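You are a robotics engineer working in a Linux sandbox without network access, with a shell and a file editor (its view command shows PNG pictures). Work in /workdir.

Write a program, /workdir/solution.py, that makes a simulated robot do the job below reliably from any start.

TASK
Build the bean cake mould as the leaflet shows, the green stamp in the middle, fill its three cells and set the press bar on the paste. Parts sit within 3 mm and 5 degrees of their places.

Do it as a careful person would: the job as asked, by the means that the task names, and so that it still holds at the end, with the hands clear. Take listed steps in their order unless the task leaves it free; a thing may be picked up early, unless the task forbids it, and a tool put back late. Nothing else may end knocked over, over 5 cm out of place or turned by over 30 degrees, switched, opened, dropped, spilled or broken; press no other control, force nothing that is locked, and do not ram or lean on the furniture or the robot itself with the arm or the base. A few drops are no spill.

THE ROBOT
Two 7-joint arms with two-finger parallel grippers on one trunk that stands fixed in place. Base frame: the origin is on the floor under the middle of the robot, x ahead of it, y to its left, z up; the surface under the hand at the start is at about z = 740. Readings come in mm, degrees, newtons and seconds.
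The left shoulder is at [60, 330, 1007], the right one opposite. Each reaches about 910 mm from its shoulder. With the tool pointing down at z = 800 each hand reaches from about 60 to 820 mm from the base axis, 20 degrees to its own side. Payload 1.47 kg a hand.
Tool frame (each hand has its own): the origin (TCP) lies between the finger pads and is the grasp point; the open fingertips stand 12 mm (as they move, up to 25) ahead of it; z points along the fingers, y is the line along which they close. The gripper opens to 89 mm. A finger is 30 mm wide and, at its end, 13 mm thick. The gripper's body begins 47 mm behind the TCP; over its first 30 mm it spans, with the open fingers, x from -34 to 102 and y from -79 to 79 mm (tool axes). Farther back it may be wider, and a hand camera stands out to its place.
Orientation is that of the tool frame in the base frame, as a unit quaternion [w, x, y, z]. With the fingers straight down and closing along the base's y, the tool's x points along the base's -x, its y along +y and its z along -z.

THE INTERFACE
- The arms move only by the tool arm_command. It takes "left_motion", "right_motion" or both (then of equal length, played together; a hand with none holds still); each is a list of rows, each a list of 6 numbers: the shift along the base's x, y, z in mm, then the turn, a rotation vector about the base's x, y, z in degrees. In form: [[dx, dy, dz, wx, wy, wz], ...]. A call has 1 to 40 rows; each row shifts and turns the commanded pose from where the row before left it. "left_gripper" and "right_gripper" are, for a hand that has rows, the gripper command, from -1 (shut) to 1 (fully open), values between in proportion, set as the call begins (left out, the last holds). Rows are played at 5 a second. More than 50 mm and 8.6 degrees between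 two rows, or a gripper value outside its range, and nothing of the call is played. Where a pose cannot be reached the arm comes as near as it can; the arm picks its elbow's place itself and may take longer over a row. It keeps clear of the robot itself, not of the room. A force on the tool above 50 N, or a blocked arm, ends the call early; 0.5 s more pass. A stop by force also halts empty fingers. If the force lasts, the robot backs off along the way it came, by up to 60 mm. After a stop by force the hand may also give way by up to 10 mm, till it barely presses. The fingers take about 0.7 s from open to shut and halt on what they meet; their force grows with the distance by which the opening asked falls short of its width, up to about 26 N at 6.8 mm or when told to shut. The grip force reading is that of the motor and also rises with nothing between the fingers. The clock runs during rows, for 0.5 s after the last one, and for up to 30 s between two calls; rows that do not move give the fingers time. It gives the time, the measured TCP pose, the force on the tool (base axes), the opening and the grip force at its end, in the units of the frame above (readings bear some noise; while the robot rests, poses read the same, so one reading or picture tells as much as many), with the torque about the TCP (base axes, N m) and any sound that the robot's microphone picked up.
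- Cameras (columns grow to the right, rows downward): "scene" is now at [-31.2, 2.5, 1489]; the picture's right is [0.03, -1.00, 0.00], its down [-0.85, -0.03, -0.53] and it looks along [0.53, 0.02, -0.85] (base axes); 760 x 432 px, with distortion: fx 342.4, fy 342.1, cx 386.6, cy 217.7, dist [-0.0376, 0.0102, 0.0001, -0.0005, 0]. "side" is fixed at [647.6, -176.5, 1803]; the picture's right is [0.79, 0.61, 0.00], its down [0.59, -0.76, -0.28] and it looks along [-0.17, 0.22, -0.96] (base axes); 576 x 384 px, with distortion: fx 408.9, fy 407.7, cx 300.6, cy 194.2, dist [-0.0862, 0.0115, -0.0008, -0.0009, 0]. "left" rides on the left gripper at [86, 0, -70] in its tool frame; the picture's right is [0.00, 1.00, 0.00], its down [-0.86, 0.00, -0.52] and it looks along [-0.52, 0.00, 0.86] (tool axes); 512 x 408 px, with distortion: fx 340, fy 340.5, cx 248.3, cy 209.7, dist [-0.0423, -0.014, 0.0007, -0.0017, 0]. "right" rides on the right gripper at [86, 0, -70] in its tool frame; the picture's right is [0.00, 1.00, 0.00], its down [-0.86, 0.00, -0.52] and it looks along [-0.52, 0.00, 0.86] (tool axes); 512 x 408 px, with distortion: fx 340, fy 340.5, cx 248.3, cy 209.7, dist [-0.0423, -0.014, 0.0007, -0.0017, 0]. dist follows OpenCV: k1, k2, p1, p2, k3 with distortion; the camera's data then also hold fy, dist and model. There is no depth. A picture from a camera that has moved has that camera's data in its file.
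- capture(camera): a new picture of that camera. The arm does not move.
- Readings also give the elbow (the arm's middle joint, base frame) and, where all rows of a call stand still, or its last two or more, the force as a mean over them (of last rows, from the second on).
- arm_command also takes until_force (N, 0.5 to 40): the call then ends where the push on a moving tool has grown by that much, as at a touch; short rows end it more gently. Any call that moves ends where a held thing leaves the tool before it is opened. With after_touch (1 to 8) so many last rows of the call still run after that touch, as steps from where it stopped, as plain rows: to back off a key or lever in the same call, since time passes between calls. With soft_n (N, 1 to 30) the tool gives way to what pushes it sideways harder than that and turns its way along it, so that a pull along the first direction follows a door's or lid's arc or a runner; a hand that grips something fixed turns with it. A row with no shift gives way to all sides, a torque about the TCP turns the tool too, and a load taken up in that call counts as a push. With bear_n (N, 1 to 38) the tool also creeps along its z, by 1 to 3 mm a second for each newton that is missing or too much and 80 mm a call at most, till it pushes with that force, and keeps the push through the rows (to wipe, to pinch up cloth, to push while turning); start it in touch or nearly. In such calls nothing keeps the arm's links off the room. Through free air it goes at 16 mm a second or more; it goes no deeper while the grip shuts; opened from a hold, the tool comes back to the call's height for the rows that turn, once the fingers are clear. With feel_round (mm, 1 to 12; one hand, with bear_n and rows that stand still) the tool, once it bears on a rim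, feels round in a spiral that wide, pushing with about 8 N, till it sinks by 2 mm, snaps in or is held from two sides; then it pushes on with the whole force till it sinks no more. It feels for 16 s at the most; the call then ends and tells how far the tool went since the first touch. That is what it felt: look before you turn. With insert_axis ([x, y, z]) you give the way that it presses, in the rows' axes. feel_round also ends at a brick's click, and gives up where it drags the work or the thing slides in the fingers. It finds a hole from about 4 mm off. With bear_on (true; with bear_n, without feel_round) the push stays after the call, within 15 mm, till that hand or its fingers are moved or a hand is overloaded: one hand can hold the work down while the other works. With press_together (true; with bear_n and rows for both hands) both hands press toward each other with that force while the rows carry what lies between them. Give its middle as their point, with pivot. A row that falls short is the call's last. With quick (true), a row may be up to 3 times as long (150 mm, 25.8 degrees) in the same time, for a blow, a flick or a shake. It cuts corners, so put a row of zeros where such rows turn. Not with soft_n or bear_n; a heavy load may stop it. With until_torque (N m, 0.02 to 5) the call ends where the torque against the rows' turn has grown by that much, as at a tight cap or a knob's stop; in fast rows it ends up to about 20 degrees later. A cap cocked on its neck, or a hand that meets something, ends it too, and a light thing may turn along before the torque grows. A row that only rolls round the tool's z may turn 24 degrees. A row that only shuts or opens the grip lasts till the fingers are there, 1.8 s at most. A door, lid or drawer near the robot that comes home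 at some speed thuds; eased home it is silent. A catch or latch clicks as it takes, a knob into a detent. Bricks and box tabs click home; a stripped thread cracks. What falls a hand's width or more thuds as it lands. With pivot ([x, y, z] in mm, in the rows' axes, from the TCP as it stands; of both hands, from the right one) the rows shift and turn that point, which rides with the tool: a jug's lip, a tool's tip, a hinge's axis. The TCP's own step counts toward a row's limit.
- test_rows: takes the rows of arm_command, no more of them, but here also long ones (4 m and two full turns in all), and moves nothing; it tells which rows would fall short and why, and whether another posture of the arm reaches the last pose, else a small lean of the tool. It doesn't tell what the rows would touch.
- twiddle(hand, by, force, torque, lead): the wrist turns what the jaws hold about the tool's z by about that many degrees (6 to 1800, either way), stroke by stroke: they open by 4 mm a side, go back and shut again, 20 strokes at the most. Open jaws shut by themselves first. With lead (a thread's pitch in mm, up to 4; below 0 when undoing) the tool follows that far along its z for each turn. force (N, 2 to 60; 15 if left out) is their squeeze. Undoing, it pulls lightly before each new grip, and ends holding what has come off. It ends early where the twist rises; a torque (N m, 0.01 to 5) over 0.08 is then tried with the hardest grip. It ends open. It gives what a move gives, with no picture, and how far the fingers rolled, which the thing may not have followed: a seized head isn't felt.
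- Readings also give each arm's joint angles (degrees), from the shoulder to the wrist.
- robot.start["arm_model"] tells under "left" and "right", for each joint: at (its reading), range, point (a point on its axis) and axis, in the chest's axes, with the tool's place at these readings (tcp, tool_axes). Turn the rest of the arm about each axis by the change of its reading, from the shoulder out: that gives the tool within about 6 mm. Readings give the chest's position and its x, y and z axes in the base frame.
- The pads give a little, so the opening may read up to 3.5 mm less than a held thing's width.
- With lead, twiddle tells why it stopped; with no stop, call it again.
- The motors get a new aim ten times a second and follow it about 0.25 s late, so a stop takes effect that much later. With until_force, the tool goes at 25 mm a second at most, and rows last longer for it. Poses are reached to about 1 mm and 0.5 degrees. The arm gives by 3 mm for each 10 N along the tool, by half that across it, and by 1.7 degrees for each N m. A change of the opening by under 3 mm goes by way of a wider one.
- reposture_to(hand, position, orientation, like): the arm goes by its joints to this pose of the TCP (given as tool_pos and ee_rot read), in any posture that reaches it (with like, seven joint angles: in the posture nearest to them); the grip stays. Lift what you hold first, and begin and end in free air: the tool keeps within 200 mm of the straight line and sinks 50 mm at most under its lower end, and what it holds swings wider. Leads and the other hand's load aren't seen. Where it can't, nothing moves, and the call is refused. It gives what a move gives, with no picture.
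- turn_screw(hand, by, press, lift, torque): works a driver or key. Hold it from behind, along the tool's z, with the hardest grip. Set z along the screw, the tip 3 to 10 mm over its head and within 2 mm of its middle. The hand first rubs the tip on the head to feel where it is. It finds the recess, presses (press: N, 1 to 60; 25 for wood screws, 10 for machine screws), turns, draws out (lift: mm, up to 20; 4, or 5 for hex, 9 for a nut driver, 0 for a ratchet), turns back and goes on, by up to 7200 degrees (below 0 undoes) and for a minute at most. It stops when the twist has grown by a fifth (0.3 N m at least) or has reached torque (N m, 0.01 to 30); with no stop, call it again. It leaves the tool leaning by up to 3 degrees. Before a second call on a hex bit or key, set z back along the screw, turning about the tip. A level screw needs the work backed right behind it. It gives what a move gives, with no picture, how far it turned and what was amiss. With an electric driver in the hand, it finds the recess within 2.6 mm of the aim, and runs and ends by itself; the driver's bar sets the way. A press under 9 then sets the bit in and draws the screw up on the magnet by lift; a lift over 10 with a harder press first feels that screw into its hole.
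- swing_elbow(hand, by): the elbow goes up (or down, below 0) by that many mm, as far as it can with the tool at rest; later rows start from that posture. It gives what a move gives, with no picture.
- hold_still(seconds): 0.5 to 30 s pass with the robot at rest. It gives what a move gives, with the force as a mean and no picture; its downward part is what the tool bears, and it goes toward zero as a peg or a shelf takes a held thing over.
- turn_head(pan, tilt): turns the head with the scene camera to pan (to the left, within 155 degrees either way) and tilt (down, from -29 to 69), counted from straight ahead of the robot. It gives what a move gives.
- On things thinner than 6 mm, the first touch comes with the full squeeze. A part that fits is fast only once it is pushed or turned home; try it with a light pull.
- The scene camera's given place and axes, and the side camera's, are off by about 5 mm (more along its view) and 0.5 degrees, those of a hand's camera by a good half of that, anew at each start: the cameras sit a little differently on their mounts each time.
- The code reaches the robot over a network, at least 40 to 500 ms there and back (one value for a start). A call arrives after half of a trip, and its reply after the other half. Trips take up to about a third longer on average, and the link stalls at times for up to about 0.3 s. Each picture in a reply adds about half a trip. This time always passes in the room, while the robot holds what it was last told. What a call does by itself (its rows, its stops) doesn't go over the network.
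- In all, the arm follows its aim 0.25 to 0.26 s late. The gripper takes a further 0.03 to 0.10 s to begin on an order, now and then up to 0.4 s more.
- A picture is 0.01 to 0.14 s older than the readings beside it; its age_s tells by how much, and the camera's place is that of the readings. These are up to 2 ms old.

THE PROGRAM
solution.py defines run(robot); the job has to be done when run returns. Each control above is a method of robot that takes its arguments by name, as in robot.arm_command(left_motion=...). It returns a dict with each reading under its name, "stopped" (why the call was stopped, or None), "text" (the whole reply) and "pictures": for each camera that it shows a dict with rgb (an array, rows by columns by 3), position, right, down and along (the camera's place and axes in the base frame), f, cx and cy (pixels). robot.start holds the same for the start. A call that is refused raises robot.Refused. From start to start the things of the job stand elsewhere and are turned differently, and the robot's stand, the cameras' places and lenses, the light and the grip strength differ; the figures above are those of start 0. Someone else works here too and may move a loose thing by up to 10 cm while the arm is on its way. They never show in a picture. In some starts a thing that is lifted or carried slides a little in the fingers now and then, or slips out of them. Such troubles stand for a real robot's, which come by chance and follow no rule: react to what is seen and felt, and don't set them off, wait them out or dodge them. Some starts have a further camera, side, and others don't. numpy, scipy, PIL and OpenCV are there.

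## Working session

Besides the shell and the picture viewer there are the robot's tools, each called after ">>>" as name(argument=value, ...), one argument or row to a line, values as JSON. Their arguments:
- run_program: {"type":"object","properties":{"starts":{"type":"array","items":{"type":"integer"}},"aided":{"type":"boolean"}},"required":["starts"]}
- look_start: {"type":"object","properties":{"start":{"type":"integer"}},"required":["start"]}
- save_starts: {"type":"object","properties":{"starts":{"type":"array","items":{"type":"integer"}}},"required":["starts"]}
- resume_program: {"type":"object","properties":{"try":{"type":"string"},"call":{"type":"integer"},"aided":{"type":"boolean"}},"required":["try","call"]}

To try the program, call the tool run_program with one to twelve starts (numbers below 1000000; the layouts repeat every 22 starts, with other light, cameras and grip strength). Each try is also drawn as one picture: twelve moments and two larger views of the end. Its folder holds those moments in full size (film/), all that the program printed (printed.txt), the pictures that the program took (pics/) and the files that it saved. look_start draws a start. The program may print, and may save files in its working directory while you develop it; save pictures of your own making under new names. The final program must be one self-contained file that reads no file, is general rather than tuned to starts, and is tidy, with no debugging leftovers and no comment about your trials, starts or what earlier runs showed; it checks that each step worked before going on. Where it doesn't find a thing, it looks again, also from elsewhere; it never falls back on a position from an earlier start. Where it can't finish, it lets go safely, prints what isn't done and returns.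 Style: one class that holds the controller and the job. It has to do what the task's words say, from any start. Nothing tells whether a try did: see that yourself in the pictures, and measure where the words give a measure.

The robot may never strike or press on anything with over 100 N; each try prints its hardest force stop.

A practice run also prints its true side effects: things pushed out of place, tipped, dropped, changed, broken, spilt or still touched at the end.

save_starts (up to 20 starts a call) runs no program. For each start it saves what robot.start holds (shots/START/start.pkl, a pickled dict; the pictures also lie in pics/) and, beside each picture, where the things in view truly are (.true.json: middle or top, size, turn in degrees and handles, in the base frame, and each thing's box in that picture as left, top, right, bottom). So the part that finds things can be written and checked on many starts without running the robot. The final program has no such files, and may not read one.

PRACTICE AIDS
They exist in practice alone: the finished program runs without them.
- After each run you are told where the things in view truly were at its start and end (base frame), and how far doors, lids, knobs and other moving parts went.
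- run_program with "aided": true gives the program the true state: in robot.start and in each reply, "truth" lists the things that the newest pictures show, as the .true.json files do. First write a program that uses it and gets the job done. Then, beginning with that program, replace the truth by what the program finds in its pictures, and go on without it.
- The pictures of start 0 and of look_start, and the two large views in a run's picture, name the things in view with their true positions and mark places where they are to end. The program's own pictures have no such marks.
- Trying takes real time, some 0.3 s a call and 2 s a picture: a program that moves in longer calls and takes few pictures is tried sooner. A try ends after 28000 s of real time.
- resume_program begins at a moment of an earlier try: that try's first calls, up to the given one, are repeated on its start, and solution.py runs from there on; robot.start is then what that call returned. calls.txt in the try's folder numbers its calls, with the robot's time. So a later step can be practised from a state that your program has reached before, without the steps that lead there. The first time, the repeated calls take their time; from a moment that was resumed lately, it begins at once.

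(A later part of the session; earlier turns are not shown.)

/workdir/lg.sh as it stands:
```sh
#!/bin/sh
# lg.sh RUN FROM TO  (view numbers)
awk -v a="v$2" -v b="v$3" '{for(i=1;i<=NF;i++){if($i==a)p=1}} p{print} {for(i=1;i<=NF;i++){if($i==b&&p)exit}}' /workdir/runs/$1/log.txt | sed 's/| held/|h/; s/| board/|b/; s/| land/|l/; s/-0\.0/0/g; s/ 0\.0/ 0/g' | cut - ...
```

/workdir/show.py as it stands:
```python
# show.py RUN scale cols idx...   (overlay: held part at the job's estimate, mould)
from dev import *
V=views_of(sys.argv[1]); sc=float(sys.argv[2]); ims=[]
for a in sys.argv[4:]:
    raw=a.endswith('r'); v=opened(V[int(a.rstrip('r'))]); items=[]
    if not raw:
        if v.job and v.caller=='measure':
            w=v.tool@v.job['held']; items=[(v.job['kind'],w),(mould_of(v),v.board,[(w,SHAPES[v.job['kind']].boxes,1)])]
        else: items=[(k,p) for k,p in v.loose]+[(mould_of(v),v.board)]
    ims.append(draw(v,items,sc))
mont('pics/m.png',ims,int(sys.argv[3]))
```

>>> run_program(
  starts=[42,43,44,45,46,47],
  aided=true,
)

```text
start 42: the program ran to its end; ended at 1583 s after 660 calls; force stops 0; side effects: none; picture: runs/019_start42/film.png
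truly, at the start (base frame, mm): mould board middle [568.0, -6.0, 796.0], turned -99.0 degrees; mould rail middle [438.0, 389.0, 757.0], turned 92.0 degrees; mould rail middle [524.0, 318.0, 757.0], turned 73.0 degrees; cross slat middle [812.0, 399.0, 755.0], turned -62.0 degrees; cross slat middle [609.0, 397.0, 755.0], turned -64.0 degrees; cross slat middle [607.0, 242.0, 755.0], turned -90.0 degrees; cross slat middle [675.0, 313.0, 755.0], turned 81.0 degrees; flower stamp middle [482.0, -428.0, 748.0], turned 126.0 degrees; ring stamp middle [511.0, -224.0, 748.0], turned 105.0 degrees; lattice stamp middle [704.0, -289.0, 748.0], turned 51.0 degrees; bean paste block middle [513.0, -351.0, 757.0], turned 100.0 degrees; bean paste block middle [600.0, -359.0, 761.0], turned -14.0 degrees; bean paste block middle [777.0, -321.0, 757.0], turned -78.0 degrees; press bar middle [717.0, -39.0, 765.0], turned -91.0 degrees; paste tray middle [609.0, -320.0, 744.0], turned -90.0 degrees; leaflet middle [862.0, -27.0, 873.0], turned -91.0 degrees
truly, at the end (base frame, mm): mould board middle [567.0, -6.0, 796.0], turned -100.0 degrees; mould rail middle [597.0, -10.0, 778.0], turned 80.0 degrees; mould rail middle [536.0, 0.0, 778.0], turned 80.0 degrees; cross slat middle [561.0, -35.0, 781.0], turned -10.0 degrees; cross slat middle [572.0, 25.0, 781.0], turned 170.0 degrees; cross slat middle [552.0, -94.0, 781.0], turned 170.0 degrees; cross slat middle [582.0, 83.0, 781.0], turned -10.0 degrees; flower stamp middle [577.0, 54.0, 769.0], turned 170.0 degrees; ring stamp middle [567.0, -5.0, 769.0], turned 80.0 degrees; lattice stamp middle [557.0, -65.0, 769.0], turned 80.0 degrees; bean paste block middle [576.0, 55.0, 793.0], turned 170.0 degrees; bean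 paste block middle [566.0, -5.0, 793.0], turned -10.0 degrees; bean paste block middle [556.0, -65.0, 793.0], turned -10.0 degrees; press bar middle [567.0, -6.0, 835.0], turned -100.0 degrees; ribbed tin middle [524.0, -680.0, 759.0], turned -90.0 degrees; bean dumpling pack middle [504.0, 755.0, 749.0], turned -86.0 degrees

start 43: the program ran to its end; ended at 1348 s after 605 calls; force stops 0; side effects: none; picture: runs/019_start43/film.png
truly, at the start (base frame, mm): mould board middle [480.0, -98.0, 796.0], turned -98.0 degrees; mould rail middle [442.0, 179.0, 757.0], turned -93.0 degrees; mould rail middle [477.0, 193.0, 757.0], turned -90.0 degrees; cross slat middle [531.0, 222.0, 755.0], turned -120.0 degrees; cross slat middle [702.0, 328.0, 755.0], turned 177.0 degrees; cross slat middle [619.0, 202.0, 755.0], turned 85.0 degrees; cross slat middle [587.0, 109.0, 755.0], turned -19.0 degrees; flower stamp middle [417.0, -512.0, 748.0], turned -99.0 degrees; ring stamp middle [433.0, -327.0, 748.0], turned -119.0 degrees; lattice stamp middle [439.0, -440.0, 748.0], turned -80.0 degrees; bean paste block middle [548.0, -419.0, 761.0], turned 73.0 degrees; bean paste block middle [610.0, -564.0, 757.0], turned -159.0 degrees; bean paste block middle [646.0, -381.0, 757.0], turned -147.0 degrees; press bar middle [657.0, -190.0, 765.0], turned -98.0 degrees; paste tray middle [548.0, -426.0, 744.0], turned -87.0 degrees; leaflet middle [845.0, -131.0, 873.0], turned -89.0 degrees
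truly, at the end (base frame, mm): mould board middle [478.0, -99.0, 796.0], turned -97.0 degrees; mould rail middle [508.0, -103.0, 778.0], turned -97.0 degrees; mould rail middle [447.0, -95.0, 778.0], turned -97.0 degrees; cross slat middle [489.0, -10.0, 781.0], turned 173.0 degrees; cross slat middle [473.0, -129.0, 781.0], turned 173.0 degrees; cross slat middle [466.0, -189.0, 781.0], turned -7.0 degrees; cross slat middle [481.0, -69.0, 781.0], turned -7.0 degrees; flower stamp middle [486.0, -40.0, 769.0], turned -97.0 degrees; ring stamp middle [478.0, -99.0, 769.0], turned -97.0 degrees; lattice stamp middle [470.0, -159.0, 769.0], turned -8.0 degrees; bean paste block middle [469.0, -159.0, 793.0], turned -8.0 degrees; bean paste block middle [479.0, -100.0, 793.0], turned -98.0 degrees; bean paste block middle [486.0, -40.0, 793.0], turned -98.0 degrees; press bar middle [478.0, -99.0, 835.0], turned -98.0 degrees; bean dumpling pack middle [454.0, 655.0, 749.0], turned -86.0 degrees; paste tray middle [548.0, -426.0, 744.0], turned -87.0 degrees

start 44: the program ran to its end; ended at 1765 s after 752 calls; force stops 0; side effects: none; picture: runs/019_start44/film.png
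truly, at the start (base frame, mm): mould board middle [366.0, 19.0, 796.0], turned -94.0 degrees; mould rail middle [420.0, 412.0, 757.0], turned 88.0 degrees; mould rail middle [355.0, 322.0, 757.0], turned 81.0 degrees; cross slat middle [667.0, 394.0, 755.0], turned -174.0 degrees; cross slat middle [546.0, 333.0, 755.0], turned -146.0 degrees; cross slat middle [273.0, 323.0, 755.0], turned 64.0 degrees; cross slat middle [451.0, 219.0, 755.0], turned -7.0 degrees; flower stamp middle [278.0, -374.0, 748.0], turned -33.0 degrees; ring stamp middle [260.0, -180.0, 748.0], turned -78.0 degrees; lattice stamp middle [293.0, -279.0, 748.0], turned 19.0 degrees; bean paste block middle [418.0, -348.0, 761.0], turned -11.0 degrees; bean paste block middle [422.0, -202.0, 761.0], turned 142.0 degrees; bean paste block middle [515.0, -306.0, 757.0], turned -54.0 degrees; press bar middle [513.0, -102.0, 765.0], turned 95.0 degrees; paste tray middle [411.0, -282.0, 744.0], turned -94.0 degrees; leaflet middle [667.0, -66.0, 873.0], turned -88.0 degrees
truly, at the end (base frame, mm): mould board middle [363.0, 20.0, 796.0], turned -95.0 degrees; mould rail middle [332.0, 22.0, 778.0], turned 85.0 degrees; mould rail middle [393.0, 17.0, 778.0], turned 85.0 degrees; cross slat middle [354.0, -70.0, 781.0], turned 175.0 degrees; cross slat middle [360.0, -10.0, 781.0], turned 175.0 degrees; cross slat middle [371.0, 109.0, 781.0], turned -5.0 degrees; cross slat middle [366.0, 49.0, 781.0], turned -5.0 degrees; flower stamp middle [368.0, 79.0, 769.0], turned 85.0 degrees; ring stamp middle [363.0, 20.0, 769.0], turned -95.0 degrees; lattice stamp middle [357.0, -40.0, 769.0], turned 85.0 degrees; bean paste block middle [369.0, 79.0, 793.0], turned 85.0 degrees; bean paste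 block middle [363.0, 19.0, 793.0], turned 175.0 degrees; bean paste block middle [358.0, -40.0, 793.0], turned -5.0 degrees; press bar middle [363.0, 19.0, 835.0], turned 85.0 degrees; ribbed tin middle [324.0, -630.0, 759.0], turned -90.0 degrees; ribbed tin middle [494.0, -630.0, 759.0], turned -90.0 degrees

start 45: the program ran to its end; ended at 1292 s after 689 calls; force stops 0; side effects: none; picture: runs/019_start45/film.png
truly, at the start (base frame, mm): mould board middle [529.0, 28.0, 796.0], turned -88.0 degrees; mould rail middle [476.0, 354.0, 757.0], turned 75.0 degrees; mould rail middle [609.0, 376.0, 757.0], turned 133.0 degrees; cross slat middle [831.0, 317.0, 755.0], turned -118.0 degrees; cross slat middle [679.0, 159.0, 755.0], turned 20.0 degrees; cross slat middle [745.0, 305.0, 755.0], turned -82.0 degrees; cross slat middle [582.0, 241.0, 755.0], turned -160.0 degrees; flower stamp middle [485.0, -423.0, 748.0], turned -98.0 degrees; ring stamp middle [706.0, -230.0, 748.0], turned -6.0 degrees; lattice stamp middle [503.0, -318.0, 748.0], turned -155.0 degrees; bean paste block middle [774.0, -380.0, 757.0], turned -7.0 degrees; bean paste block middle [471.0, -218.0, 757.0], turned -47.0 degrees; bean paste block middle [718.0, -305.0, 757.0], turned -43.0 degrees; press bar middle [704.0, -50.0, 765.0], turned -90.0 degrees
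truly, at the end (base frame, mm): mould board middle [529.0, 28.0, 796.0], turned -88.0 degrees; mould rail middle [498.0, 26.0, 778.0], turned 92.0 degrees; mould rail middle [560.0, 28.0, 778.0], turned 92.0 degrees; cross slat middle [529.0, 57.0, 781.0], turned -178.0 degrees; cross slat middle [532.0, -63.0, 781.0], turned 2.0 degrees; cross slat middle [531.0, -2.0, 781.0], turned 2.0 degrees; cross slat middle [527.0, 117.0, 781.0], turned 2.0 degrees; flower stamp middle [527.0, 88.0, 769.0], turned -88.0 degrees; ring stamp middle [529.0, 27.0, 769.0], turned 2.0 degrees; lattice stamp middle [531.0, -32.0, 769.0], turned -88.0 degrees; bean paste block middle [531.0, -33.0, 793.0], turned 91.0 degrees; bean paste block middle [529.0, 87.0, 793.0], turned 2.0 degrees; bean paste block middle [529.0, 27.0, 793.0], turned 2.0 degrees; press bar middle [529.0, 28.0, 835.0], turned -89.0 degrees; ribbed tin middle [524.0, -680.0, 759.0], turned -90.0 degrees; bean dumpling pack middle [504.0, 755.0, 749.0], turned -86.0 degrees

start 46: the program ran to its end; ended at 1080 s after 532 calls; force stops 0; side effects: none; picture: runs/019_start46/film.png
truly, at the start (base frame, mm): mould board middle [528.0, -105.0, 796.0], turned -91.0 degrees; mould rail middle [497.0, 231.0, 757.0], turned -84.0 degrees; mould rail middle [705.0, 164.0, 757.0], turned 173.0 degrees; cross slat middle [700.0, 286.0, 755.0], turned 122.0 degrees; cross slat middle [445.0, 154.0, 755.0], turned 83.0 degrees; cross slat middle [693.0, 33.0, 755.0], turned 11.0 degrees; cross slat middle [672.0, 84.0, 755.0], turned -9.0 degrees; flower stamp middle [698.0, -371.0, 748.0], turned -66.0 degrees; ring stamp middle [467.0, -328.0, 748.0], turned 161.0 degrees; lattice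 stamp middle [463.0, -466.0, 748.0], turned -124.0 degrees; bean paste block middle [661.0, -475.0, 757.0], turned -161.0 degrees; bean paste block middle [556.0, -498.0, 761.0], turned -179.0 degrees; bean paste block middle [464.0, -582.0, 757.0], turned 39.0 degrees; press bar middle [694.0, -145.0, 765.0], turned -90.0 degrees; paste tray middle [567.0, -404.0, 744.0], turned -89.0 degrees
truly, at the end (base frame, mm): mould board middle [526.0, -107.0, 796.0], turned -90.0 degrees; mould rail middle [557.0, -108.0, 778.0], turned -90.0 degrees; mould rail middle [495.0, -107.0, 778.0], turned 90.0 degrees; cross slat middle [527.0, -137.0, 781.0], turned 0.0 degrees; cross slat middle [526.0, -17.0, 781.0], turned 0.0 degrees; cross slat middle [526.0, -198.0, 781.0], turned 0.0 degrees; cross slat middle [526.0, -77.0, 781.0], turned 0.0 degrees; flower stamp middle [527.0, -47.0, 769.0], turned -1.0 degrees; ring stamp middle [526.0, -107.0, 769.0], turned 180.0 degrees; lattice stamp middle [526.0, -167.0, 769.0], turned -90.0 degrees; bean paste block middle [527.0, -47.0, 793.0], turned -90.0 degrees; bean paste block middle [526.0, -167.0, 793.0], turned 179.0 degrees; bean paste block middle [526.0, -107.0, 793.0], turned 90.0 degrees; press bar middle [526.0, -108.0, 835.0], turned -90.0 degrees; bean dumpling pack middle [504.0, 655.0, 749.0], turned -86.0 degrees; paste tray middle [567.0, -404.0, 744.0], turned -89.0 degrees

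start 47: the program ran to its end; ended at 1794 s after 814 calls; force stops 0; side effects: none; picture: runs/019_start47/film.png
truly, at the start (base frame, mm): mould board middle [523.0, -70.0, 796.0], turned -90.0 degrees; mould rail middle [447.0, 271.0, 757.0], turned -91.0 degrees; mould rail middle [513.0, 246.0, 757.0], turned -83.0 degrees; cross slat middle [666.0, 262.0, 755.0], turned -66.0 degrees; cross slat middle [870.0, 235.0, 755.0], turned 107.0 degrees; cross slat middle [594.0, 188.0, 755.0], turned -65.0 degrees; cross slat middle [716.0, 147.0, 755.0], turned 1.0 degrees; flower stamp middle [466.0, -385.0, 748.0], turned 38.0 degrees; ring stamp middle [521.0, -265.0, 748.0], turned -75.0 degrees; lattice stamp middle [724.0, -245.0, 748.0], turned -99.0 degrees; bean paste block middle [625.0, -394.0, 761.0], turned -12.0 degrees; bean paste block middle [615.0, -466.0, 761.0], turned -6.0 degrees; bean paste block middle [833.0, -346.0, 757.0], turned 39.0 degrees; press bar middle [733.0, -39.0, 765.0], turned -80.0 degrees; bean dumpling pack middle [504.0, 705.0, 749.0], turned -86.0 degrees; paste tray middle [622.0, -373.0, 744.0], turned -91.0 degrees
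truly, at the end (base frame, mm): mould board middle [522.0, -71.0, 796.0], turned -90.0 degrees; mould rail middle [491.0, -71.0, 778.0], turned -90.0 degrees; mould rail middle [553.0, -71.0, 778.0], turned -90.0 degrees; cross slat middle [522.0, 19.0, 781.0], turned 180.0 degrees; cross slat middle [522.0, -161.0, 781.0], turned -179.0 degrees; cross slat middle [522.0, -41.0, 781.0], turned 180.0 degrees; cross slat middle [522.0, -101.0, 781.0], turned 180.0 degrees; ring stamp middle [522.0, -71.0, 769.0], turned 0.0 degrees; lattice stamp middle [522.0, -131.0, 769.0], turned -90.0 degrees; bean paste block middle [523.0, -131.0, 793.0], turned 0.0 degrees; bean paste block middle [523.0, -71.0, 793.0], turned 0.0 degrees; bean paste block middle [522.0, -11.0, 793.0], turned 90.0 degrees; press bar middle [522.0, -71.0, 835.0], turned -90.0 degrees; bean dumpling pack middle [504.0, 705.0, 749.0], turned -86.0 degrees; ribbed tin middle [524.0, -730.0, 759.0], turned -90.0 degrees
```

```bash
cd /workdir && ls runs/019_start47 | head -20 && python3 sm.py '019*'; grep -h 'inspect\|UNSEATED' runs/019*/log.txt | awk '{k=$4; s=$7; if(!(k in m)||s<m[k])m[k]=s; e=sqrt($8*$8+$9*$9); if(e>x[k])x[k]=e; z=$10<0?-$10:$10; if(z>zz[k])zz[k]=z} END{for(k=0;k<13;k++)printf "%d:%.2f/%.1f/%.1f ",k,m[k],x[k],zz[k]; print ""}'
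```

```text
brief.txt
calls.txt
film
film.png
log.txt
pics
printed.txt
solution.py
views.pkl
019_start42 greenRv14/l6: <DROP 60> <not carried over v17 last 521 -218 60 board -217 11> [v20 507 -192 8 t0] g redRv28: <DROP 60> <not carried over v31 last 559 -261 60 board -253 -34> [v34 532 -257 8 t0] r blackRv42: <DROP 60> <not carried over v45 last 680 -238 60 board -211 -149> [v48 674 -238 10 t5] b r railLv69: <DROP 61> <not carried over v72 last 535 43 60 board 43 40> [v75 535 42 43 t0] r slatLv86/l24: <DROP 117> <it slipped out v90 last 582 84 117 board 90 0> <#318 arm_command: left hand out of reach, approached as far as the arm can: row 4 (row 4: the arm is stretched; short by 13.0 mm and 0.0 degrees)> [v93 582 83 50 t12] <RESCUE handover 16s> slatLv93/l45: <#339 test_rows left hand would fall short: row 24, 25, 26, 27, 28, 29 (row 24: joint 3 at its end (1 is at the shoulder); short by 2.0 mm and 4.0 degrees; another posture> <#341 reposture_to REFUSED it found no way there; nothing moved> <#343 arm_command: left hand out of reach, approached as far as the arm can: row 18 (row 18: joint 7 at its end (1 is at the shoulder); short by 2.0 mm and 3.0 degrees)> <not carried over v97 last 611 30 148 board 41 -37> <#344 test_rows left hand would fall short: row 11, 12, 13, 14, 15, 16, 17, 18, 19 (row 11: joint 3, 6 at its end (1 is at the shoulder); short by 7.0 mm and 7.0 degrees; > <#345 arm_command: left hand out of reach, approached as far as the arm can: row 1 (row 1: joint 7 at its end (1 is at the shoulder); short by 10.0 mm and 0.0 degrees)> <#346 arm_command: left hand out of reach, approached as far as the arm can: row 25 (row 25: joint 3, 6 at its end (1 is at the shoulder); short by 7.0 mm and 4.0 degrees)> <#347 arm_command: left hand out of reach, approached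 as far as the arm can: row 6 (row 6: joint 3, 6 at its end (1 is at the shoulder); short by 4.0 mm and 1.0 degrees)> [v100 600 71 61 t90] <RESCUE handover 20s> slatLv100/l90: HANDED ok; s slatLv122: <DROP 62> <not carried over v125 last 639 256 61 board 270 -27> [v128 639 256 15 t0] s s p pasteRv156/l8: <DROP 60> <not carried over v159 last 510 -338 60 board -337 -1> [v162 510 -338 17 t0] p p pressRv183/c6: SLIDE(v187 -2,2,0) <DROP 118> <it slipped out v187 last 566 -7 118 board -2 -1> [v190 567 -6 95 t0] ok; 

019_start43 g redRv22: <DROP 60> <not carried over v25 last 424 -499 60 board -404 -0> [v28 424 -499 8 t0] r b railLv47: <DROP 133> <not carried over v50 last 479 25 133 board 123 18> [v53 481 33 44 t31] r railLv61: <DROP 115> <not carried over v64 last 456 -23 114 board 71 34> [v67 447 -25 43 t0] r slatLv78/l24: <DROP 61> <not carried over v81 last 517 154 61 board 255 -2> [v84 517 152 15 t0] s s slatLv103: <DROP 132> <not carried over v106 last 518 -5 132 board 97 -28> [v109 519 -5 71 t0] s slatLv118: SLIDE(v123 1,4,-0) ok; pasteRv130: SLIDE(v134 -0,4,-0) ok; p pasteRv146: <DROP 60> <not carried over v150 last 546 -266 60 board -156 -90> [v153 580 -271 21 t90] <RESCUE handover 15s> pasteRv153/l90: HANDED ok; pressRv167: <DROP 119> <it slipped out v171 last 477 -99 119 board 0 0> [v174 478 -99 95 t0] ok; 

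019_start44 greenRv14: <DROP 113> <not carried over v17 last 333 -44 113 board -65 28> [v20 333 -44 34 t0] g redRv29/l6: <DROP 59> <not carried over v33 last 324 -298 59 board -320 18> [v36 331 -330 8 t0] r blackLv46/l12: <no longer there v47 last 192 247 0 board 215 190> <#170 reposture_to REFUSED it found no way there; nothing moved> <#171 reposture_to REFUSED it found no way there; nothing moved> <#172 reposture_to REFUSED it found no way there; nothing moved> <#173 reposture_to REFUSED it found no way there; nothing moved> <#174 reposture_to REFUSED it found no way there; nothing moved> <#175 reposture_to REFUSED it found no way there; nothing moved> <#179 reposture_to REFUSED it found no way there; nothing moved> <#180 reposture_to REFUSED it found no way there; nothing moved> <#181 reposture_to REFUSED it found no way there; nothing moved> <#182 reposture_to REFUSED it found no way there; nothing moved> <#183 reposture_to REFUSED it found no way there; nothing moved> <#184 reposture_to REFUSED it found no way there; nothing moved> [BAD #191 v50 none true 293 -277 8 yaw 20 tilt 0] <SEARCH #201 v53 black stamp []> <#202 reposture_to REFUSED it found no way there; nothing moved> <#203 reposture_to REFUSED it found no way there; nothing moved> <#204 reposture_to REFUSED it found no way there; nothing moved> <#211 reposture_to REFUSED it found no way there; nothing moved> <#212 reposture_to REFUSED it found no way there; nothing moved> <#213 reposture_to REFUSED it found no way there; nothing moved> <#214 reposture_to REFUSED it found no way there; nothing moved> <#215 reposture_to REFUSED it found no way there; nothing moved> <SEARCH #218 v56 black stamp []> <SEARCH #228 v59 black stamp []> <#229 reposture_to REFUSED it found no way there; nothing moved> <#230 reposture_to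 REFUSED it found no way there; nothing moved> <#231 reposture_to REFUSED it found no way there; nothing moved> <#236 reposture_to REFUSED it found no way there; nothing moved> <#237 reposture_to REFUSED it found no way there; nothing moved> <#242 reposture_to REFUSED it found no way there; nothing moved> <#243 reposture_to REFUSED it found no way there; nothing moved> <#244 reposture_to REFUSED it found no way there; nothing moved> <SEARCH #247 v62 black stamp []> <SEARCH #268 v68 black stamp []> <SEARCH #280 v71 black stamp ['293 -277 740 -0 -0 21']> b railLv84: <DROP 90> <not carried over v87 last 430 185 90 board 171 -53> [v90 430 181 46 t2] r r slatLv113/l24: <DROP 88> <not carried over v116 last 492 229 88 board 219 -111> [BAD #432 v119 562 311 13 yaw 61 tilt 180 true 447 206 5 yaw -16 tilt 90] s s <RESCUE handover 20s> slatLv136/l90: HANDED ok; <RESCUE handover 25s> slatLv147/l180: HANDED ok; pasteRv161: <DROP 59> <not carried over v165 last 427 -177 60 board -190 -81> [v168 424 -196 21 t0] p pasteRv176: <DROP 61> <not carried over v180 last 423 -305 60 board -317 -89> [v183 422 -305 21 t0] p p p 

019_start45 g r blackRv31: <DROP 60> <not carried over v34 last 492 -217 60 board -244 44> [v37 493 -216 42 t0] b r r slatLv67/l24: <DROP 130> <not carried over v71 last 538 141 130 board 113 -13> [v74 519 59 61 t90] <RESCUE handover 18s> slatLv74/l90: HANDED ok; slatLv85/l24: <DROP 77> <not carried over v89 last 613 61 76 board 31 -85> [v92 634 72 21 t84] <RESCUE handover 17s> slatLv92/l90: HANDED ok; slatLv104: <DROP 76> <not carried over v107 last 584 120 76 board 92 -59> [v110 668 206 5 t90] slatLv110/l36: SLIDE(v115 -2,4,-2) ok; <RESCUE handover 20s> slatLv119/l90: HANDED ok; pasteRv134: <DROP 60> <not carried over v138 last 637 -164 60 board -195 -102> [v141 636 -164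 17 t0] p pasteRv150: <DROP 117> <not carried over v154 last 502 -42 117 board -68 30> [v157 502 -41 73 t0] pasteRv157: SLIDE(v162 -0,2,-0) ok; pasteRv166/l8: <DROP 61> <not carried over v169 last 686 -211 60 board -242 -149> [v172 677 -211 25 t44] p pressRv184: <DROP 118> <it slipped out v189 last 529 29 119 board 2 -0> [v192 529 28 95 t0] ok; 

019_start46 g r b r railLv50: <DROP 72> <not lifted v53 last 706 163 73 board 271 -178> [v56 706 162 17 t0] r slatLv67/l24: <DROP 118> <it slipped out v71 last 527 -17 118 board 91 -1> [v74 527 -17 41 t0] ok; s slatLv82: <DROP 76> <not carried over v85 last 546 -58 76 board 51 -20> [v88 543 -57 71 t0] s s pasteRv107: <DROP 59> <not carried over v110 last 510 -473 59 board -366 13> [v113 498 -470 21 t15] p p pasteRv130: <DROP 132> <not carried over v133 last 526 -194 132 board -87 -2> [v136 526 -195 73 t0] p p 

019_start47 g redRv22: <DROP 60> <not lifted v25 last 466 -384 60 board -314 54> [v28 466 -384 8 t0] r b r r slatLv67/l24: <DROP 133> <not carried over v70 last 560 104 133 board 176 -36> [v73 554 133 5 t90] <RESCUE handover 18s> slatLv73/l90: <#262 reposture_to REFUSED it found no way there; nothing moved> <the hand did not get there v79 last 524 -72 240 board -1 -0> [v83 554 134 5 t90] <RESCUE handover 18s> slatLv83/l90: <#300 reposture_to REFUSED it found no way there; nothing moved> <the hand did not get there v89 last 524 -72 240 board -2 -0> [v93 553 133 5 t90] <RESCUE handover 24s> slatLv93/l90: <no longer there v95 last 566 125 3 board 197 -43> [v98 467 157 5 t90] s slatLv106/l24: <DROP 60> <not carried over v109 last 710 133 60 board 204 -187> [v112 713 134 5 t90] s <RESCUE handover 19s> slatLv120/l90: <DROP 121> <not carried over v123 last 520 81 121 board 153 4> [v126 522 107 5 t90] <RESCUE handover 29s> slatLv126/l90: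 HANDED ok; <RESCUE handover 14s> slatLv137/l90: <#493 reposture_to REFUSED it found no way there; nothing moved> <the hand did not get there v142 last 521 -70 240 board 1 -0> [v146 714 136 5 t90] <RESCUE handover 25s> slatLv146/l90: <#532 reposture_to REFUSED it found no way there; nothing moved> <the hand did not get there v151 last 521 -70 240 board 1 -1> [v155 713 137 5 t90] <RESCUE handover 24s> slatLv155/l90: HANDED ok; pasteRv169: <DROP 76> <not carried over v172 last 595 -176 76 board -104 -74> [v175 656 -173 21 t90] p pasteRv183/l23: <DROP 72> <not lifted v186 last 833 -346 72 board -273 -313> [v189 834 -346 17 t0] p <RESCUE handover 18s> pasteRv197/l90: <DROP 83> <not carried over v200 last 616 -176 82 board -104 -95> [v203 636 -170 21 t90] <RESCUE handover 20s> pasteRv203/l90: HANDED ok; p 

0:0.93/0.6/0.0 1:0.81/0.7/0.0 2:0.81/0.7/0.0 3:0.84/0.7/0.1 4:0.84/0.8/0.1 5:0.78/0.6/0.1 6:0.92/1.0/0.0 7:0.88/1.2/0.1 8:0.90/1.0/0.1 9:0.98/0.9/0.5 10:0.98/1.1/0.6 11:0.98/1.0/0.7 12:0.79/1.1/0.1 
```

```bash
cd /workdir && export OMP_NUM_THREADS=1 && ./lg.sh 019_start44 113 120 170; python3 show.py 019_start44 0.9 4 6 7 47 114 116 117 118 119; sed -n '255,263p' runs/019_start47/calls.txt | cut -c1-330
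```

```text
  inspect #406 v113 3 3 sup 0.84 0.7 0.2 -0.1 0 0 -0.2
  inspect #406 v113 4 3 sup 0.89 0.8 -0.1 -0.1 0 0 0
TAKE slat left #406 v113 t=898 at 547 333 740 34 cost 29.6 tilt 24 cant 0 cam -146 tool tilt 24
  refind True -0.7 0.1 0 0.1 sup 0.62
  refind True -0.2 0.2 0 0 sup 1.00
  refind True -0.2 -0.2 0 0.1 sup 0.99
  took True #414 v116 open 10.0 held -0.2 0 0.7 0 0 0
  DROP 88
  SETBACK it was not carried over #419 v116 last 492 229 88 board 219 -111
  recheck False 0 0 0 0 sup 0.35
  recheck False 0 0 0 0 sup 0.15
  FOUND #432 v119 562 311 13 yaw 61 tilt 180 true 447 206 5 yaw -16 tilt 90
TAKE slat left #432 v119 t=978 at 273 322 740 64 cost 30.4 tilt 24 cant 0 cam -116 tool tilt 24
  refind True 0.2 -0.3 0 0 sup 1.00
  refind True 0 -0.1 0 0 sup 1.00
  refind True 0.1 0.2 0 0 sup 0.99
  took True #441 v122 open 9.9 held 0.1 0 0.2 0 0 0
  meas #445 v123 off -0.3 -1.0 89.0 0 0.8 0.1 |h -0.3 -0.1 2.0 0 0.7 -0.3 sup 0.98x2 |b 0.4 0.1 0.4 0 0.92 |l -0.8 -0.6 0.7 0.2 F -0 0 -1
  meas #447 v124 off -0.2 1.2 45.3 0.2 -0.2 0.2 |h -0.3 -0.1 1.8 0 0.7 -0.3 sup 0.98x2 |b -0.1 -0.1 -0.1 -0.1 0.92 |l 0.1 0.4 -0.1 -0.2 F 0 -1 0
  meas #449 v125 off 1.0 0.1 34.0 0.1 -0.2 0.1 |h -0.1 -0.1 1.4 0 0.6 -0.3 sup 0.98x2 |b -0.1 0.1 -0.3 0 0.91 |l -0.3 0.1 -0.5 -0.2 F -0 1 -0
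  meas #452 v126 off 0.7 -0.2 -0.2 0.1 -0.5 0.2 |h 0.4 0 0.3 0 -0.1 -0.3 sup 0.98x2 |b 0.1 -0.2 0.1 -0.1 0.84 |l -0.3 -0.1 -2.2 -0.2 F 1 1 3
  SEATED #455 v127 -0.6 0.3 sup 0.99
TAKE slat left #455 v127 t=1050 at 667 394 740 6 cost 35.1 tilt 24 cant 0 cam 6 tool tilt 24
  refind True 0.6 0.2 0 0.3 sup 0.81
  refind True 0.1 0.1 0 -0.1 sup 0.72
  refind True -0.8 -0.1 0 0 sup 0.99
  took True #464 v130 open 9.9 held -0.2 0 -1.0 0 0 0
  meas #468 v131 off -1.2 2.5 92.6 0 0.3 0.2 |h -0.4 0 -0.9 0 -0.2 -0.3 sup 0.98x2 |b -0.3 -0.1 -0.4 0 0.85 |l -0.8 -1.9 0.3 0.1 F 1 -0 0
  meas #470 v132 off 0.4 -2.2 45.4 -0.1 -1.0 0.3 |h -0.9 0.1 0 0 1.0 -0.4 sup 0.98x2 |b 0.1 0.1 0.1 -0.1 0.83 |l 0.1 -0.2 -1.4 -0.2 F 0 -0 -0
  meas #472 v133 off 0.7 -0.6 33.5 -0.2 -0.7 -0.1 |h -1.1 0 0.2 0 1.4 -0.4 sup 0.98x2 |b 0 0 -0.2 0 0.88 |l 0.5 -0.5 -0.2 0 F -0 -1 -0
  meas #475 v134 off 0.6 -0.1 13.4 -0.2 -0.2 -0.1 |h -0.9 0.1 -0.7 0 1.3 -0.4 sup 0.98x2 |b -0.1 0 0.1 0 0.87 |l 1.1 -0.9 0.5 0 F 0 1 0
  meas #477 v135 off 0.3 0.9 0.7 -0.5 -0.5 -0.9 |h -0.9 0.1 -1.1 0 1.5 -0.4 sup 0.98x2 |b -0.1 2.5 -0.4 -0.8 0.79 |l -0.3 0.1 -0.2 0 F -4 -3 7
  SEATED #480 v136 0.3 -0.9 sup 0.99
 RESCUE handover 20s
TAKE slat left #480 v136 t=1128 at 451 219 744 120 cost 4.5 tilt 90 cant 0 cam -15 tool tilt 1
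  refind True 1.0 0.9 -0.1 -0.6 sup 0.98
  refind True 0.2 -0.2 -0.2 0 sup 0.98
  refind True -0.4 -0.8 0 -0.2 sup 0.99
  took True #489 v139 open 30.1 held -0.8 0 -0.4 0 0 0
  inhand #493 v140 -0.4 -0.1 -0.7 0 0 -0.3 sup 1.00
  inhand #495 v141 -0.5 -0.2 -0.6 0.1 -0.1 -0.4 sup 0.96
  inhand #498 v142 -0.5 -0.2 -0.6 0.1 0 -0.4 sup 0.98
  HANDED #506 v142 right open 9.9 held 0.2 0 0.4 0 0 0
  meas #509 v143 off -0.1 -0.5 50.2 -0.4 0.5 0.1 |h 0.9 0.5 0.8 0.1 0.5 0 sup 1.00x2 |b 0.5 -1.1 -0.2 -0.3 0.81 |l 0.5 -1.2 0 0.1 F 0 0 -0
  meas #511 v144 off -1.4 0.2 45.0 0.1 0 0.1 |h 1.0 0.5 0.8 0.2 0.5 0 sup 1.00x2 |b 0.2 0.3 0 0 0.80 |l 0.8 -1.3 0.1 -0.1 F 1 -0 -0
  meas #513 v145 off 0.1 -0.3 33.1 0 0 0.1 |h 0.9 0.5 0.8 0.3 0.5 0.1 sup 1.00x2 |b -0.2 0 0 0 0.79 |l 0.6 -1.3 -0.1 -0.1 F 1 0 -0
  meas #516 v146 off -0.6 0.5 0.2 0 0.2 0 |h 1.0 0.5 0.6 0.2 0.5 0.1 sup 0.90x2 |b 0.2 -0.2 -0.3 0 0.69 |l 0.6 -0.9 -2.7 0 F -1 -1 4
  SEATED #519 v147 -0.4 0.3 sup 0.90
 RESCUE handover 25s
TAKE slat left #519 v147 t=1221 at 562 311 768 0 cost 0 tilt 180 cant 0 cam 61 tool tilt 0
  refind True -0.4 -0.3 0 0 sup 0.98
  refind True 0.1 0.2 0 0 sup 0.97
  refind True 0.1 -0.1 0 0 sup 0.96
  took True #530 v150 open 10.0 held -0.1 0 0.3 0 0 0
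  inhand #534 v151 0.4 0 -0.1 0.1 -1.1 -0.3 sup 0.97
  inhand #536 v152 0.4 0 -0.1 0.1 -1.2 -0.3 sup 0.97
  inhand #539 v153 0.4 0.1 -0.4 0.1 -0.3 -0.3 sup 0.97
  HANDED #546 v153 right open 10.3 held 0.6 0 0.7 0 0 0
  meas #549 v154 off -1.5 0.6 50.2 0.2 -0.2 -0.3 |h 1.3 0.3 2.5 0 0 0.1 sup 0.91x2 |b 0.4 1.1 0.2 0 0.78 |l -0.8 -0.5 -2.0 0.2 F -0 0 -0
  meas #551 v155 off -0.2 -0.1 47.0 0.2 -0.4 -0.3 |h 1.4 0.3 2.5 0 0.1 0.1 sup 0.95x2 |b -0.1 0 -0.1 0 0.74 |l -0.6 -0.7 -1.8 0.3 F 0 -0 -0
  meas #553 v156 off -0.2 -0.9 34.0 0.1 0 0 |h 1.4 0.3 2.3 0 0 0.1 sup 1.00x2 |b 0.2 0.1 0 0 0.80 |l -0.7 0.4 -0.8 0.1 F -1 0 0
  meas #556 v157 off -0.3 -0.8 -0.1 0 0 -0.1 |h 1.3 0.3 2.4 0 0 0.1 sup 1.00x2 |b 0 0.1 -0.2 0.1 0.70 |l -1.1 1.2 -2.7 0.1 F 0 0 2
  SEATED #559 v158 -0.2 -0.7 sup 0.90
  inspect #571 v161 5 3 sup 0.95 0.2 0.3 -0.1 0 0 0.1
  inspect #571 v161 6 3 sup 0.94 -0.1 0.5 0 0 0 0
  inspect #571 v161 7 3 sup 0.90 -0.5 0.1 -0.1 0 0 0
  inspect #571 v161 8 3 sup 0.90 0 -0.5 -0.1 0 0 0
TAKE paste right #571 v161 t=1349 at 423 -202 744 51 cost 5.7 tilt 0 cant 0 cam 141 tool tilt 0
  refind True 0.4 0.5 -0.6 0 sup 1.00
  refind True 0.1 0 0.2 0.2 sup 1.00
  refind True 0 -0.3 -0.1 -0.1 sup 1.00
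  refind True -0.3 0.1 -0.1 0 sup 0.98
  took True #583 v165 open 42.3 held -0.3 0 0.3 0 0 0
  DROP 59
  SETBACK it was not carried over #588 v165 last 427 -177 60 board -190 -81
  recheck True 0.3 -0.2 -0.1 -0.2 sup 0.75
  recheck False 0 0 0 0 sup 0.22
  FOUND #600 v168 424 -197 21 yaw 54 tilt 1 true 424 -196 21 yaw 144 tilt 0
TAKE paste right #600 v168 t=1420 at 424 -196 744 54 cost 5.5 tilt 0 cant 0 cam -36 tool tilt 1
  refind True 0.1 -0.1 -0.4 -0.4 sup 0.99
  refind True -0.1 -0.2 -0.1 0.1 sup 0.97
  refind True 0.2 -0.1 0.4 -0.4 sup 1.00
  took True #608 v171 open 41.9 held 0.1 0 0.7 0 0 0
  meas #612 v172 off -0.2 0.8 41.3 0.4 -0.3 0 |h 1.0 0.3 0.3 0 -0.6 0.1 sup 0.97x2 |b 0.2 -0.8 -0.1 -0.3 0.85 |l -0.2 -0.3 -0.6 0.2 F 0 -0 -0
  meas #614 v173 off 0.5 -0.1 34.8 -0.2 0 -0.2 |h 1.0 0.3 0.3 -0.1 -0.7 0.2 sup 1.00x2 |b 0 0.1 0.3 0 0.86 |l 0.1 -0.6 -0.1 0.1 F 1 0 -1
  meas #616 v174 off 0.4 0.9 23.5 -0.7 0 -0.2 |h 0.5 0.3 0.9 -0.1 -0.2 0.3 sup 1.00x2 |b 0.1 0.2 0.2 0 0.84 |l -1.1 -0.9 -1.2 0.2 F 0 -0 0
  meas #619 v175 off 0.2 -1.0 0.4 -0.5 0 -0.3 |h 0.8 0.3 0.6 -0.1 -0.1 0.3 sup 0.99x2 |b -0.1 0 -0.3 0 0.94 |l -0.4 -1.3 -2.9 0.2 F -1 -2 4
  centred 0 -0.1 -0.6 0.2 -0.5 -0.1 -0.2
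  SEATED #622 v176 0.1 -0.3 sup 0.98
TAKE paste right #622 v176 t=1478 at 418 -348 743 79 cost 7.5 tilt 0 cant 0 cam -11 tool tilt 0
  refind True -0.1 0.1 -0.2 0 sup 1.00
  refind True 0.1 -0.4 0 -0.1 sup 0.97
  refind True 0.1 0.2 0.2 0 sup 0.97
  refind True 0 -0.1 0 0.1 sup 0.94
  took True #633 v180 open 41.8 held -0.1 0 -0.2 0 0 0
  DROP 61
  SETBACK it was not carried over #638 v180 last 423 -305 60 board -317 -89
  recheck True 0.2 0.1 -0.2 -0.2 sup 1.00
  recheck False 0 0 0 0 sup 0.26
  FOUND #650 v183 423 -305 20 yaw 89 tilt 1 true 422 -305 21 yaw -1 tilt 0
TAKE paste right #650 v183 t=1527 at 423 -305 743 89 cost 7.3 tilt 0 cant 0 cam -1 tool tilt 1
  refind True 0 0.2 -0.5 -0.7 sup 1.00
  refind True -0.2 -0.4 0.4 0.1 sup 1.00
  refind True 0.1 0.2 0 -0.1 sup 0.95
  took True #658 v186 open 42.0 held 0.4 0 1.0 0 0 0
  meas #662 v187 off 0.7 2.5 54.2 0.5 -0.1 -0.1 |h 0.9 0.3 0.5 0 -0.5 0.2 sup 0.99x2 |b 1.0 0.5 0.5 -0.1 0.75 |l -1.3 -1.5 0 0 F 0 0 -2
  meas #664 v188 off -1.1 0.2 35.1 -0.4 -0.3 -0.2 |h 0.6 0.3 0.8 -0.1 -0.3 0.2 sup 0.92x2 |b 0 -0.4 -0.5 0 0.79 |l -1.1 -0.6 0.2 0.1 F -0 1 0
  meas #666 v189 off -0.5 0.1 23.2 -0.1 -0.2 -0.2 |h 0.7 0.2 0.7 -0.1 -0.2 0.3 sup 0.89x2 |b 0 -0.1 0.1 0 0.77 |l -1.4 -0.7 -0.1 0.2 F 0 0 -1
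  meas #669 v190 off -1.1 -0.4 0.9 0.2 -0.2 -0.3 |h 1.0 0.2 0.4 -0.1 -0.6 0.3 sup 0.99x2 |b 0 0.4 -0.1 0 0.80 |l -0.8 -0.5 -0.6 0.2 F 1 0 1
  centred 3 -0.2 0.6 0.4 0.2 -0.3 -0.2
  SEATED #675 v191 -1.0 -0.5 sup 0.40
TAKE paste right #675 v191 t=1581 at 515 -306 739 36 cost 10.7 tilt 8 cant 0 cam -144 tool tilt 8
  refind True -0.3 0.5 0.1 -0.5 sup 0.99
  refind True -0.1 0.2 0.1 0.1 sup 1.00
  refind True -0.1 0 0.1 0.1 sup 1.00
  took True #684 v194 open 41.9 held 0.2 0 -0.6 0 0 0
  meas #688 v195 off 3.0 -1.0 68.6 -0.3 0.6 -0.2 |h 0.6 0.3 -0.6 0 0.3 0.1 sup 0.98x2 |b -1.5 0.1 0.4 0 0.78 |l -1.7 -0.9 -0.6 0.1 F -0 -0 -0
  meas #690 v196 off -0.3 -0.2 35.7 -0.1 -0.1 -0.1 |h 0.5 0.3 -0.4 0 0.3 0.1 sup 0.87x2 |b 0.3 -0.1 -0.2 0 0.78 |l -1.7 -1.2 -0.8 0.1 F -1 -1 -1
  meas #692 v197 off -0.2 -0.2 24.2 -0.1 0 0 |h 0.5 0.3 -0.5 0 0.4 0 sup 0.89x2 |b -0.2 0.1 0 0 0.84 |l -1.0 -1.0 -1.1 0.1 F -0 0 -1
  meas #695 v198 off -0.2 -1.0 0.6 -0.2 -0.2 0 |h 0.8 0.3 -0.7 0 0.1 0 sup 0.97x2 |b 0 0.2 -0.1 0 0.79 |l -1.0 -1.5 -0.3 0 F 0 -0 0
  centred 3 0.2 -0.8 0.2 -0.3 -0.1 0
  SEATED #701 v199 0.8 -0.7 sup 0.51
  inspect #713 v202 9 3 sup 0.99 0.4 -0.7 0.1 0 0 0.4
  inspect #713 v202 10 3 sup 0.98 -0.6 -0.2 -0.3 0 0 0.2
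  inspect #713 v202 11 3 sup 0.99 0.3 -0.9 0.1 0 0 0.6
TAKE press bar right #713 v202 t=1651 at 513 -102 740 95 cost 1.6 tilt 0 cant 0 cam -85 tool tilt 0
  refind True -0.7 0.2 -0.1 0 sup 0.79
  refind True -0.1 -0.1 -0.1 0 sup 0.80
  refind True 0.6 0.2 -0.1 0.1 sup 0.95
  took True #723 v205 open 21.8 held -0.8 0 0.9 0 0 0
  meas #727 v206 off -0.7 1.6 50.5 0.1 0.2 0.4 |h -0.8 0.4 1.8 0 0.1 0 sup 0.96x2 |b 0.7 -0.1 0 -0.4 0.84 |l 0 1.1 -1.3 0 F 1 0 -1
  meas #729 v207 off 0.7 -0.9 58.4 0.2 0.1 0 |h -0.8 0.4 1.9 -0.1 0 -0.1 sup 0.85x2 |b -0.3 0.2 -0.1 0 0.89 |l -0.3 0.5 -1.4 0 F 0 1 -2
  meas #731 v208 off 0.4 -0.2 46.1 -0.1 0 0 |h -0.7 0.4 1.8 -0.1 -0.1 -0.1 sup 0.85x47 |b -0.3 0 0.1 0 0.89 |l 0 1.0 -1.0 0 F -0 0 -1
  meas #734 v209 off 0.5 -0.7 -0.6 0.1 -0.2 0 |h -0.9 0.4 2.1 -0.2 -0.4 -0.1 sup 0.81x47 |b 0 -0.1 0.2 0 0.92 |l -0.9 -0.2 -0.6 -0.1 F -1 0 -2
  SEATED #737 v210 -0.2 -0.8 sup 0.84
  inspect #749 v213 12 3 sup 0.79 -0.1 -0.8 -0.1 0 0 0
255 497.3 s arm_command
256 500.2 s arm_command
257 500.3 s test_rows
258 506.6 s arm_command
259 506.8 s capture
260 507.8 s arm_command
261 508.0 s capture
262 509.6 s arm_command
263 512.2 s arm_command
```

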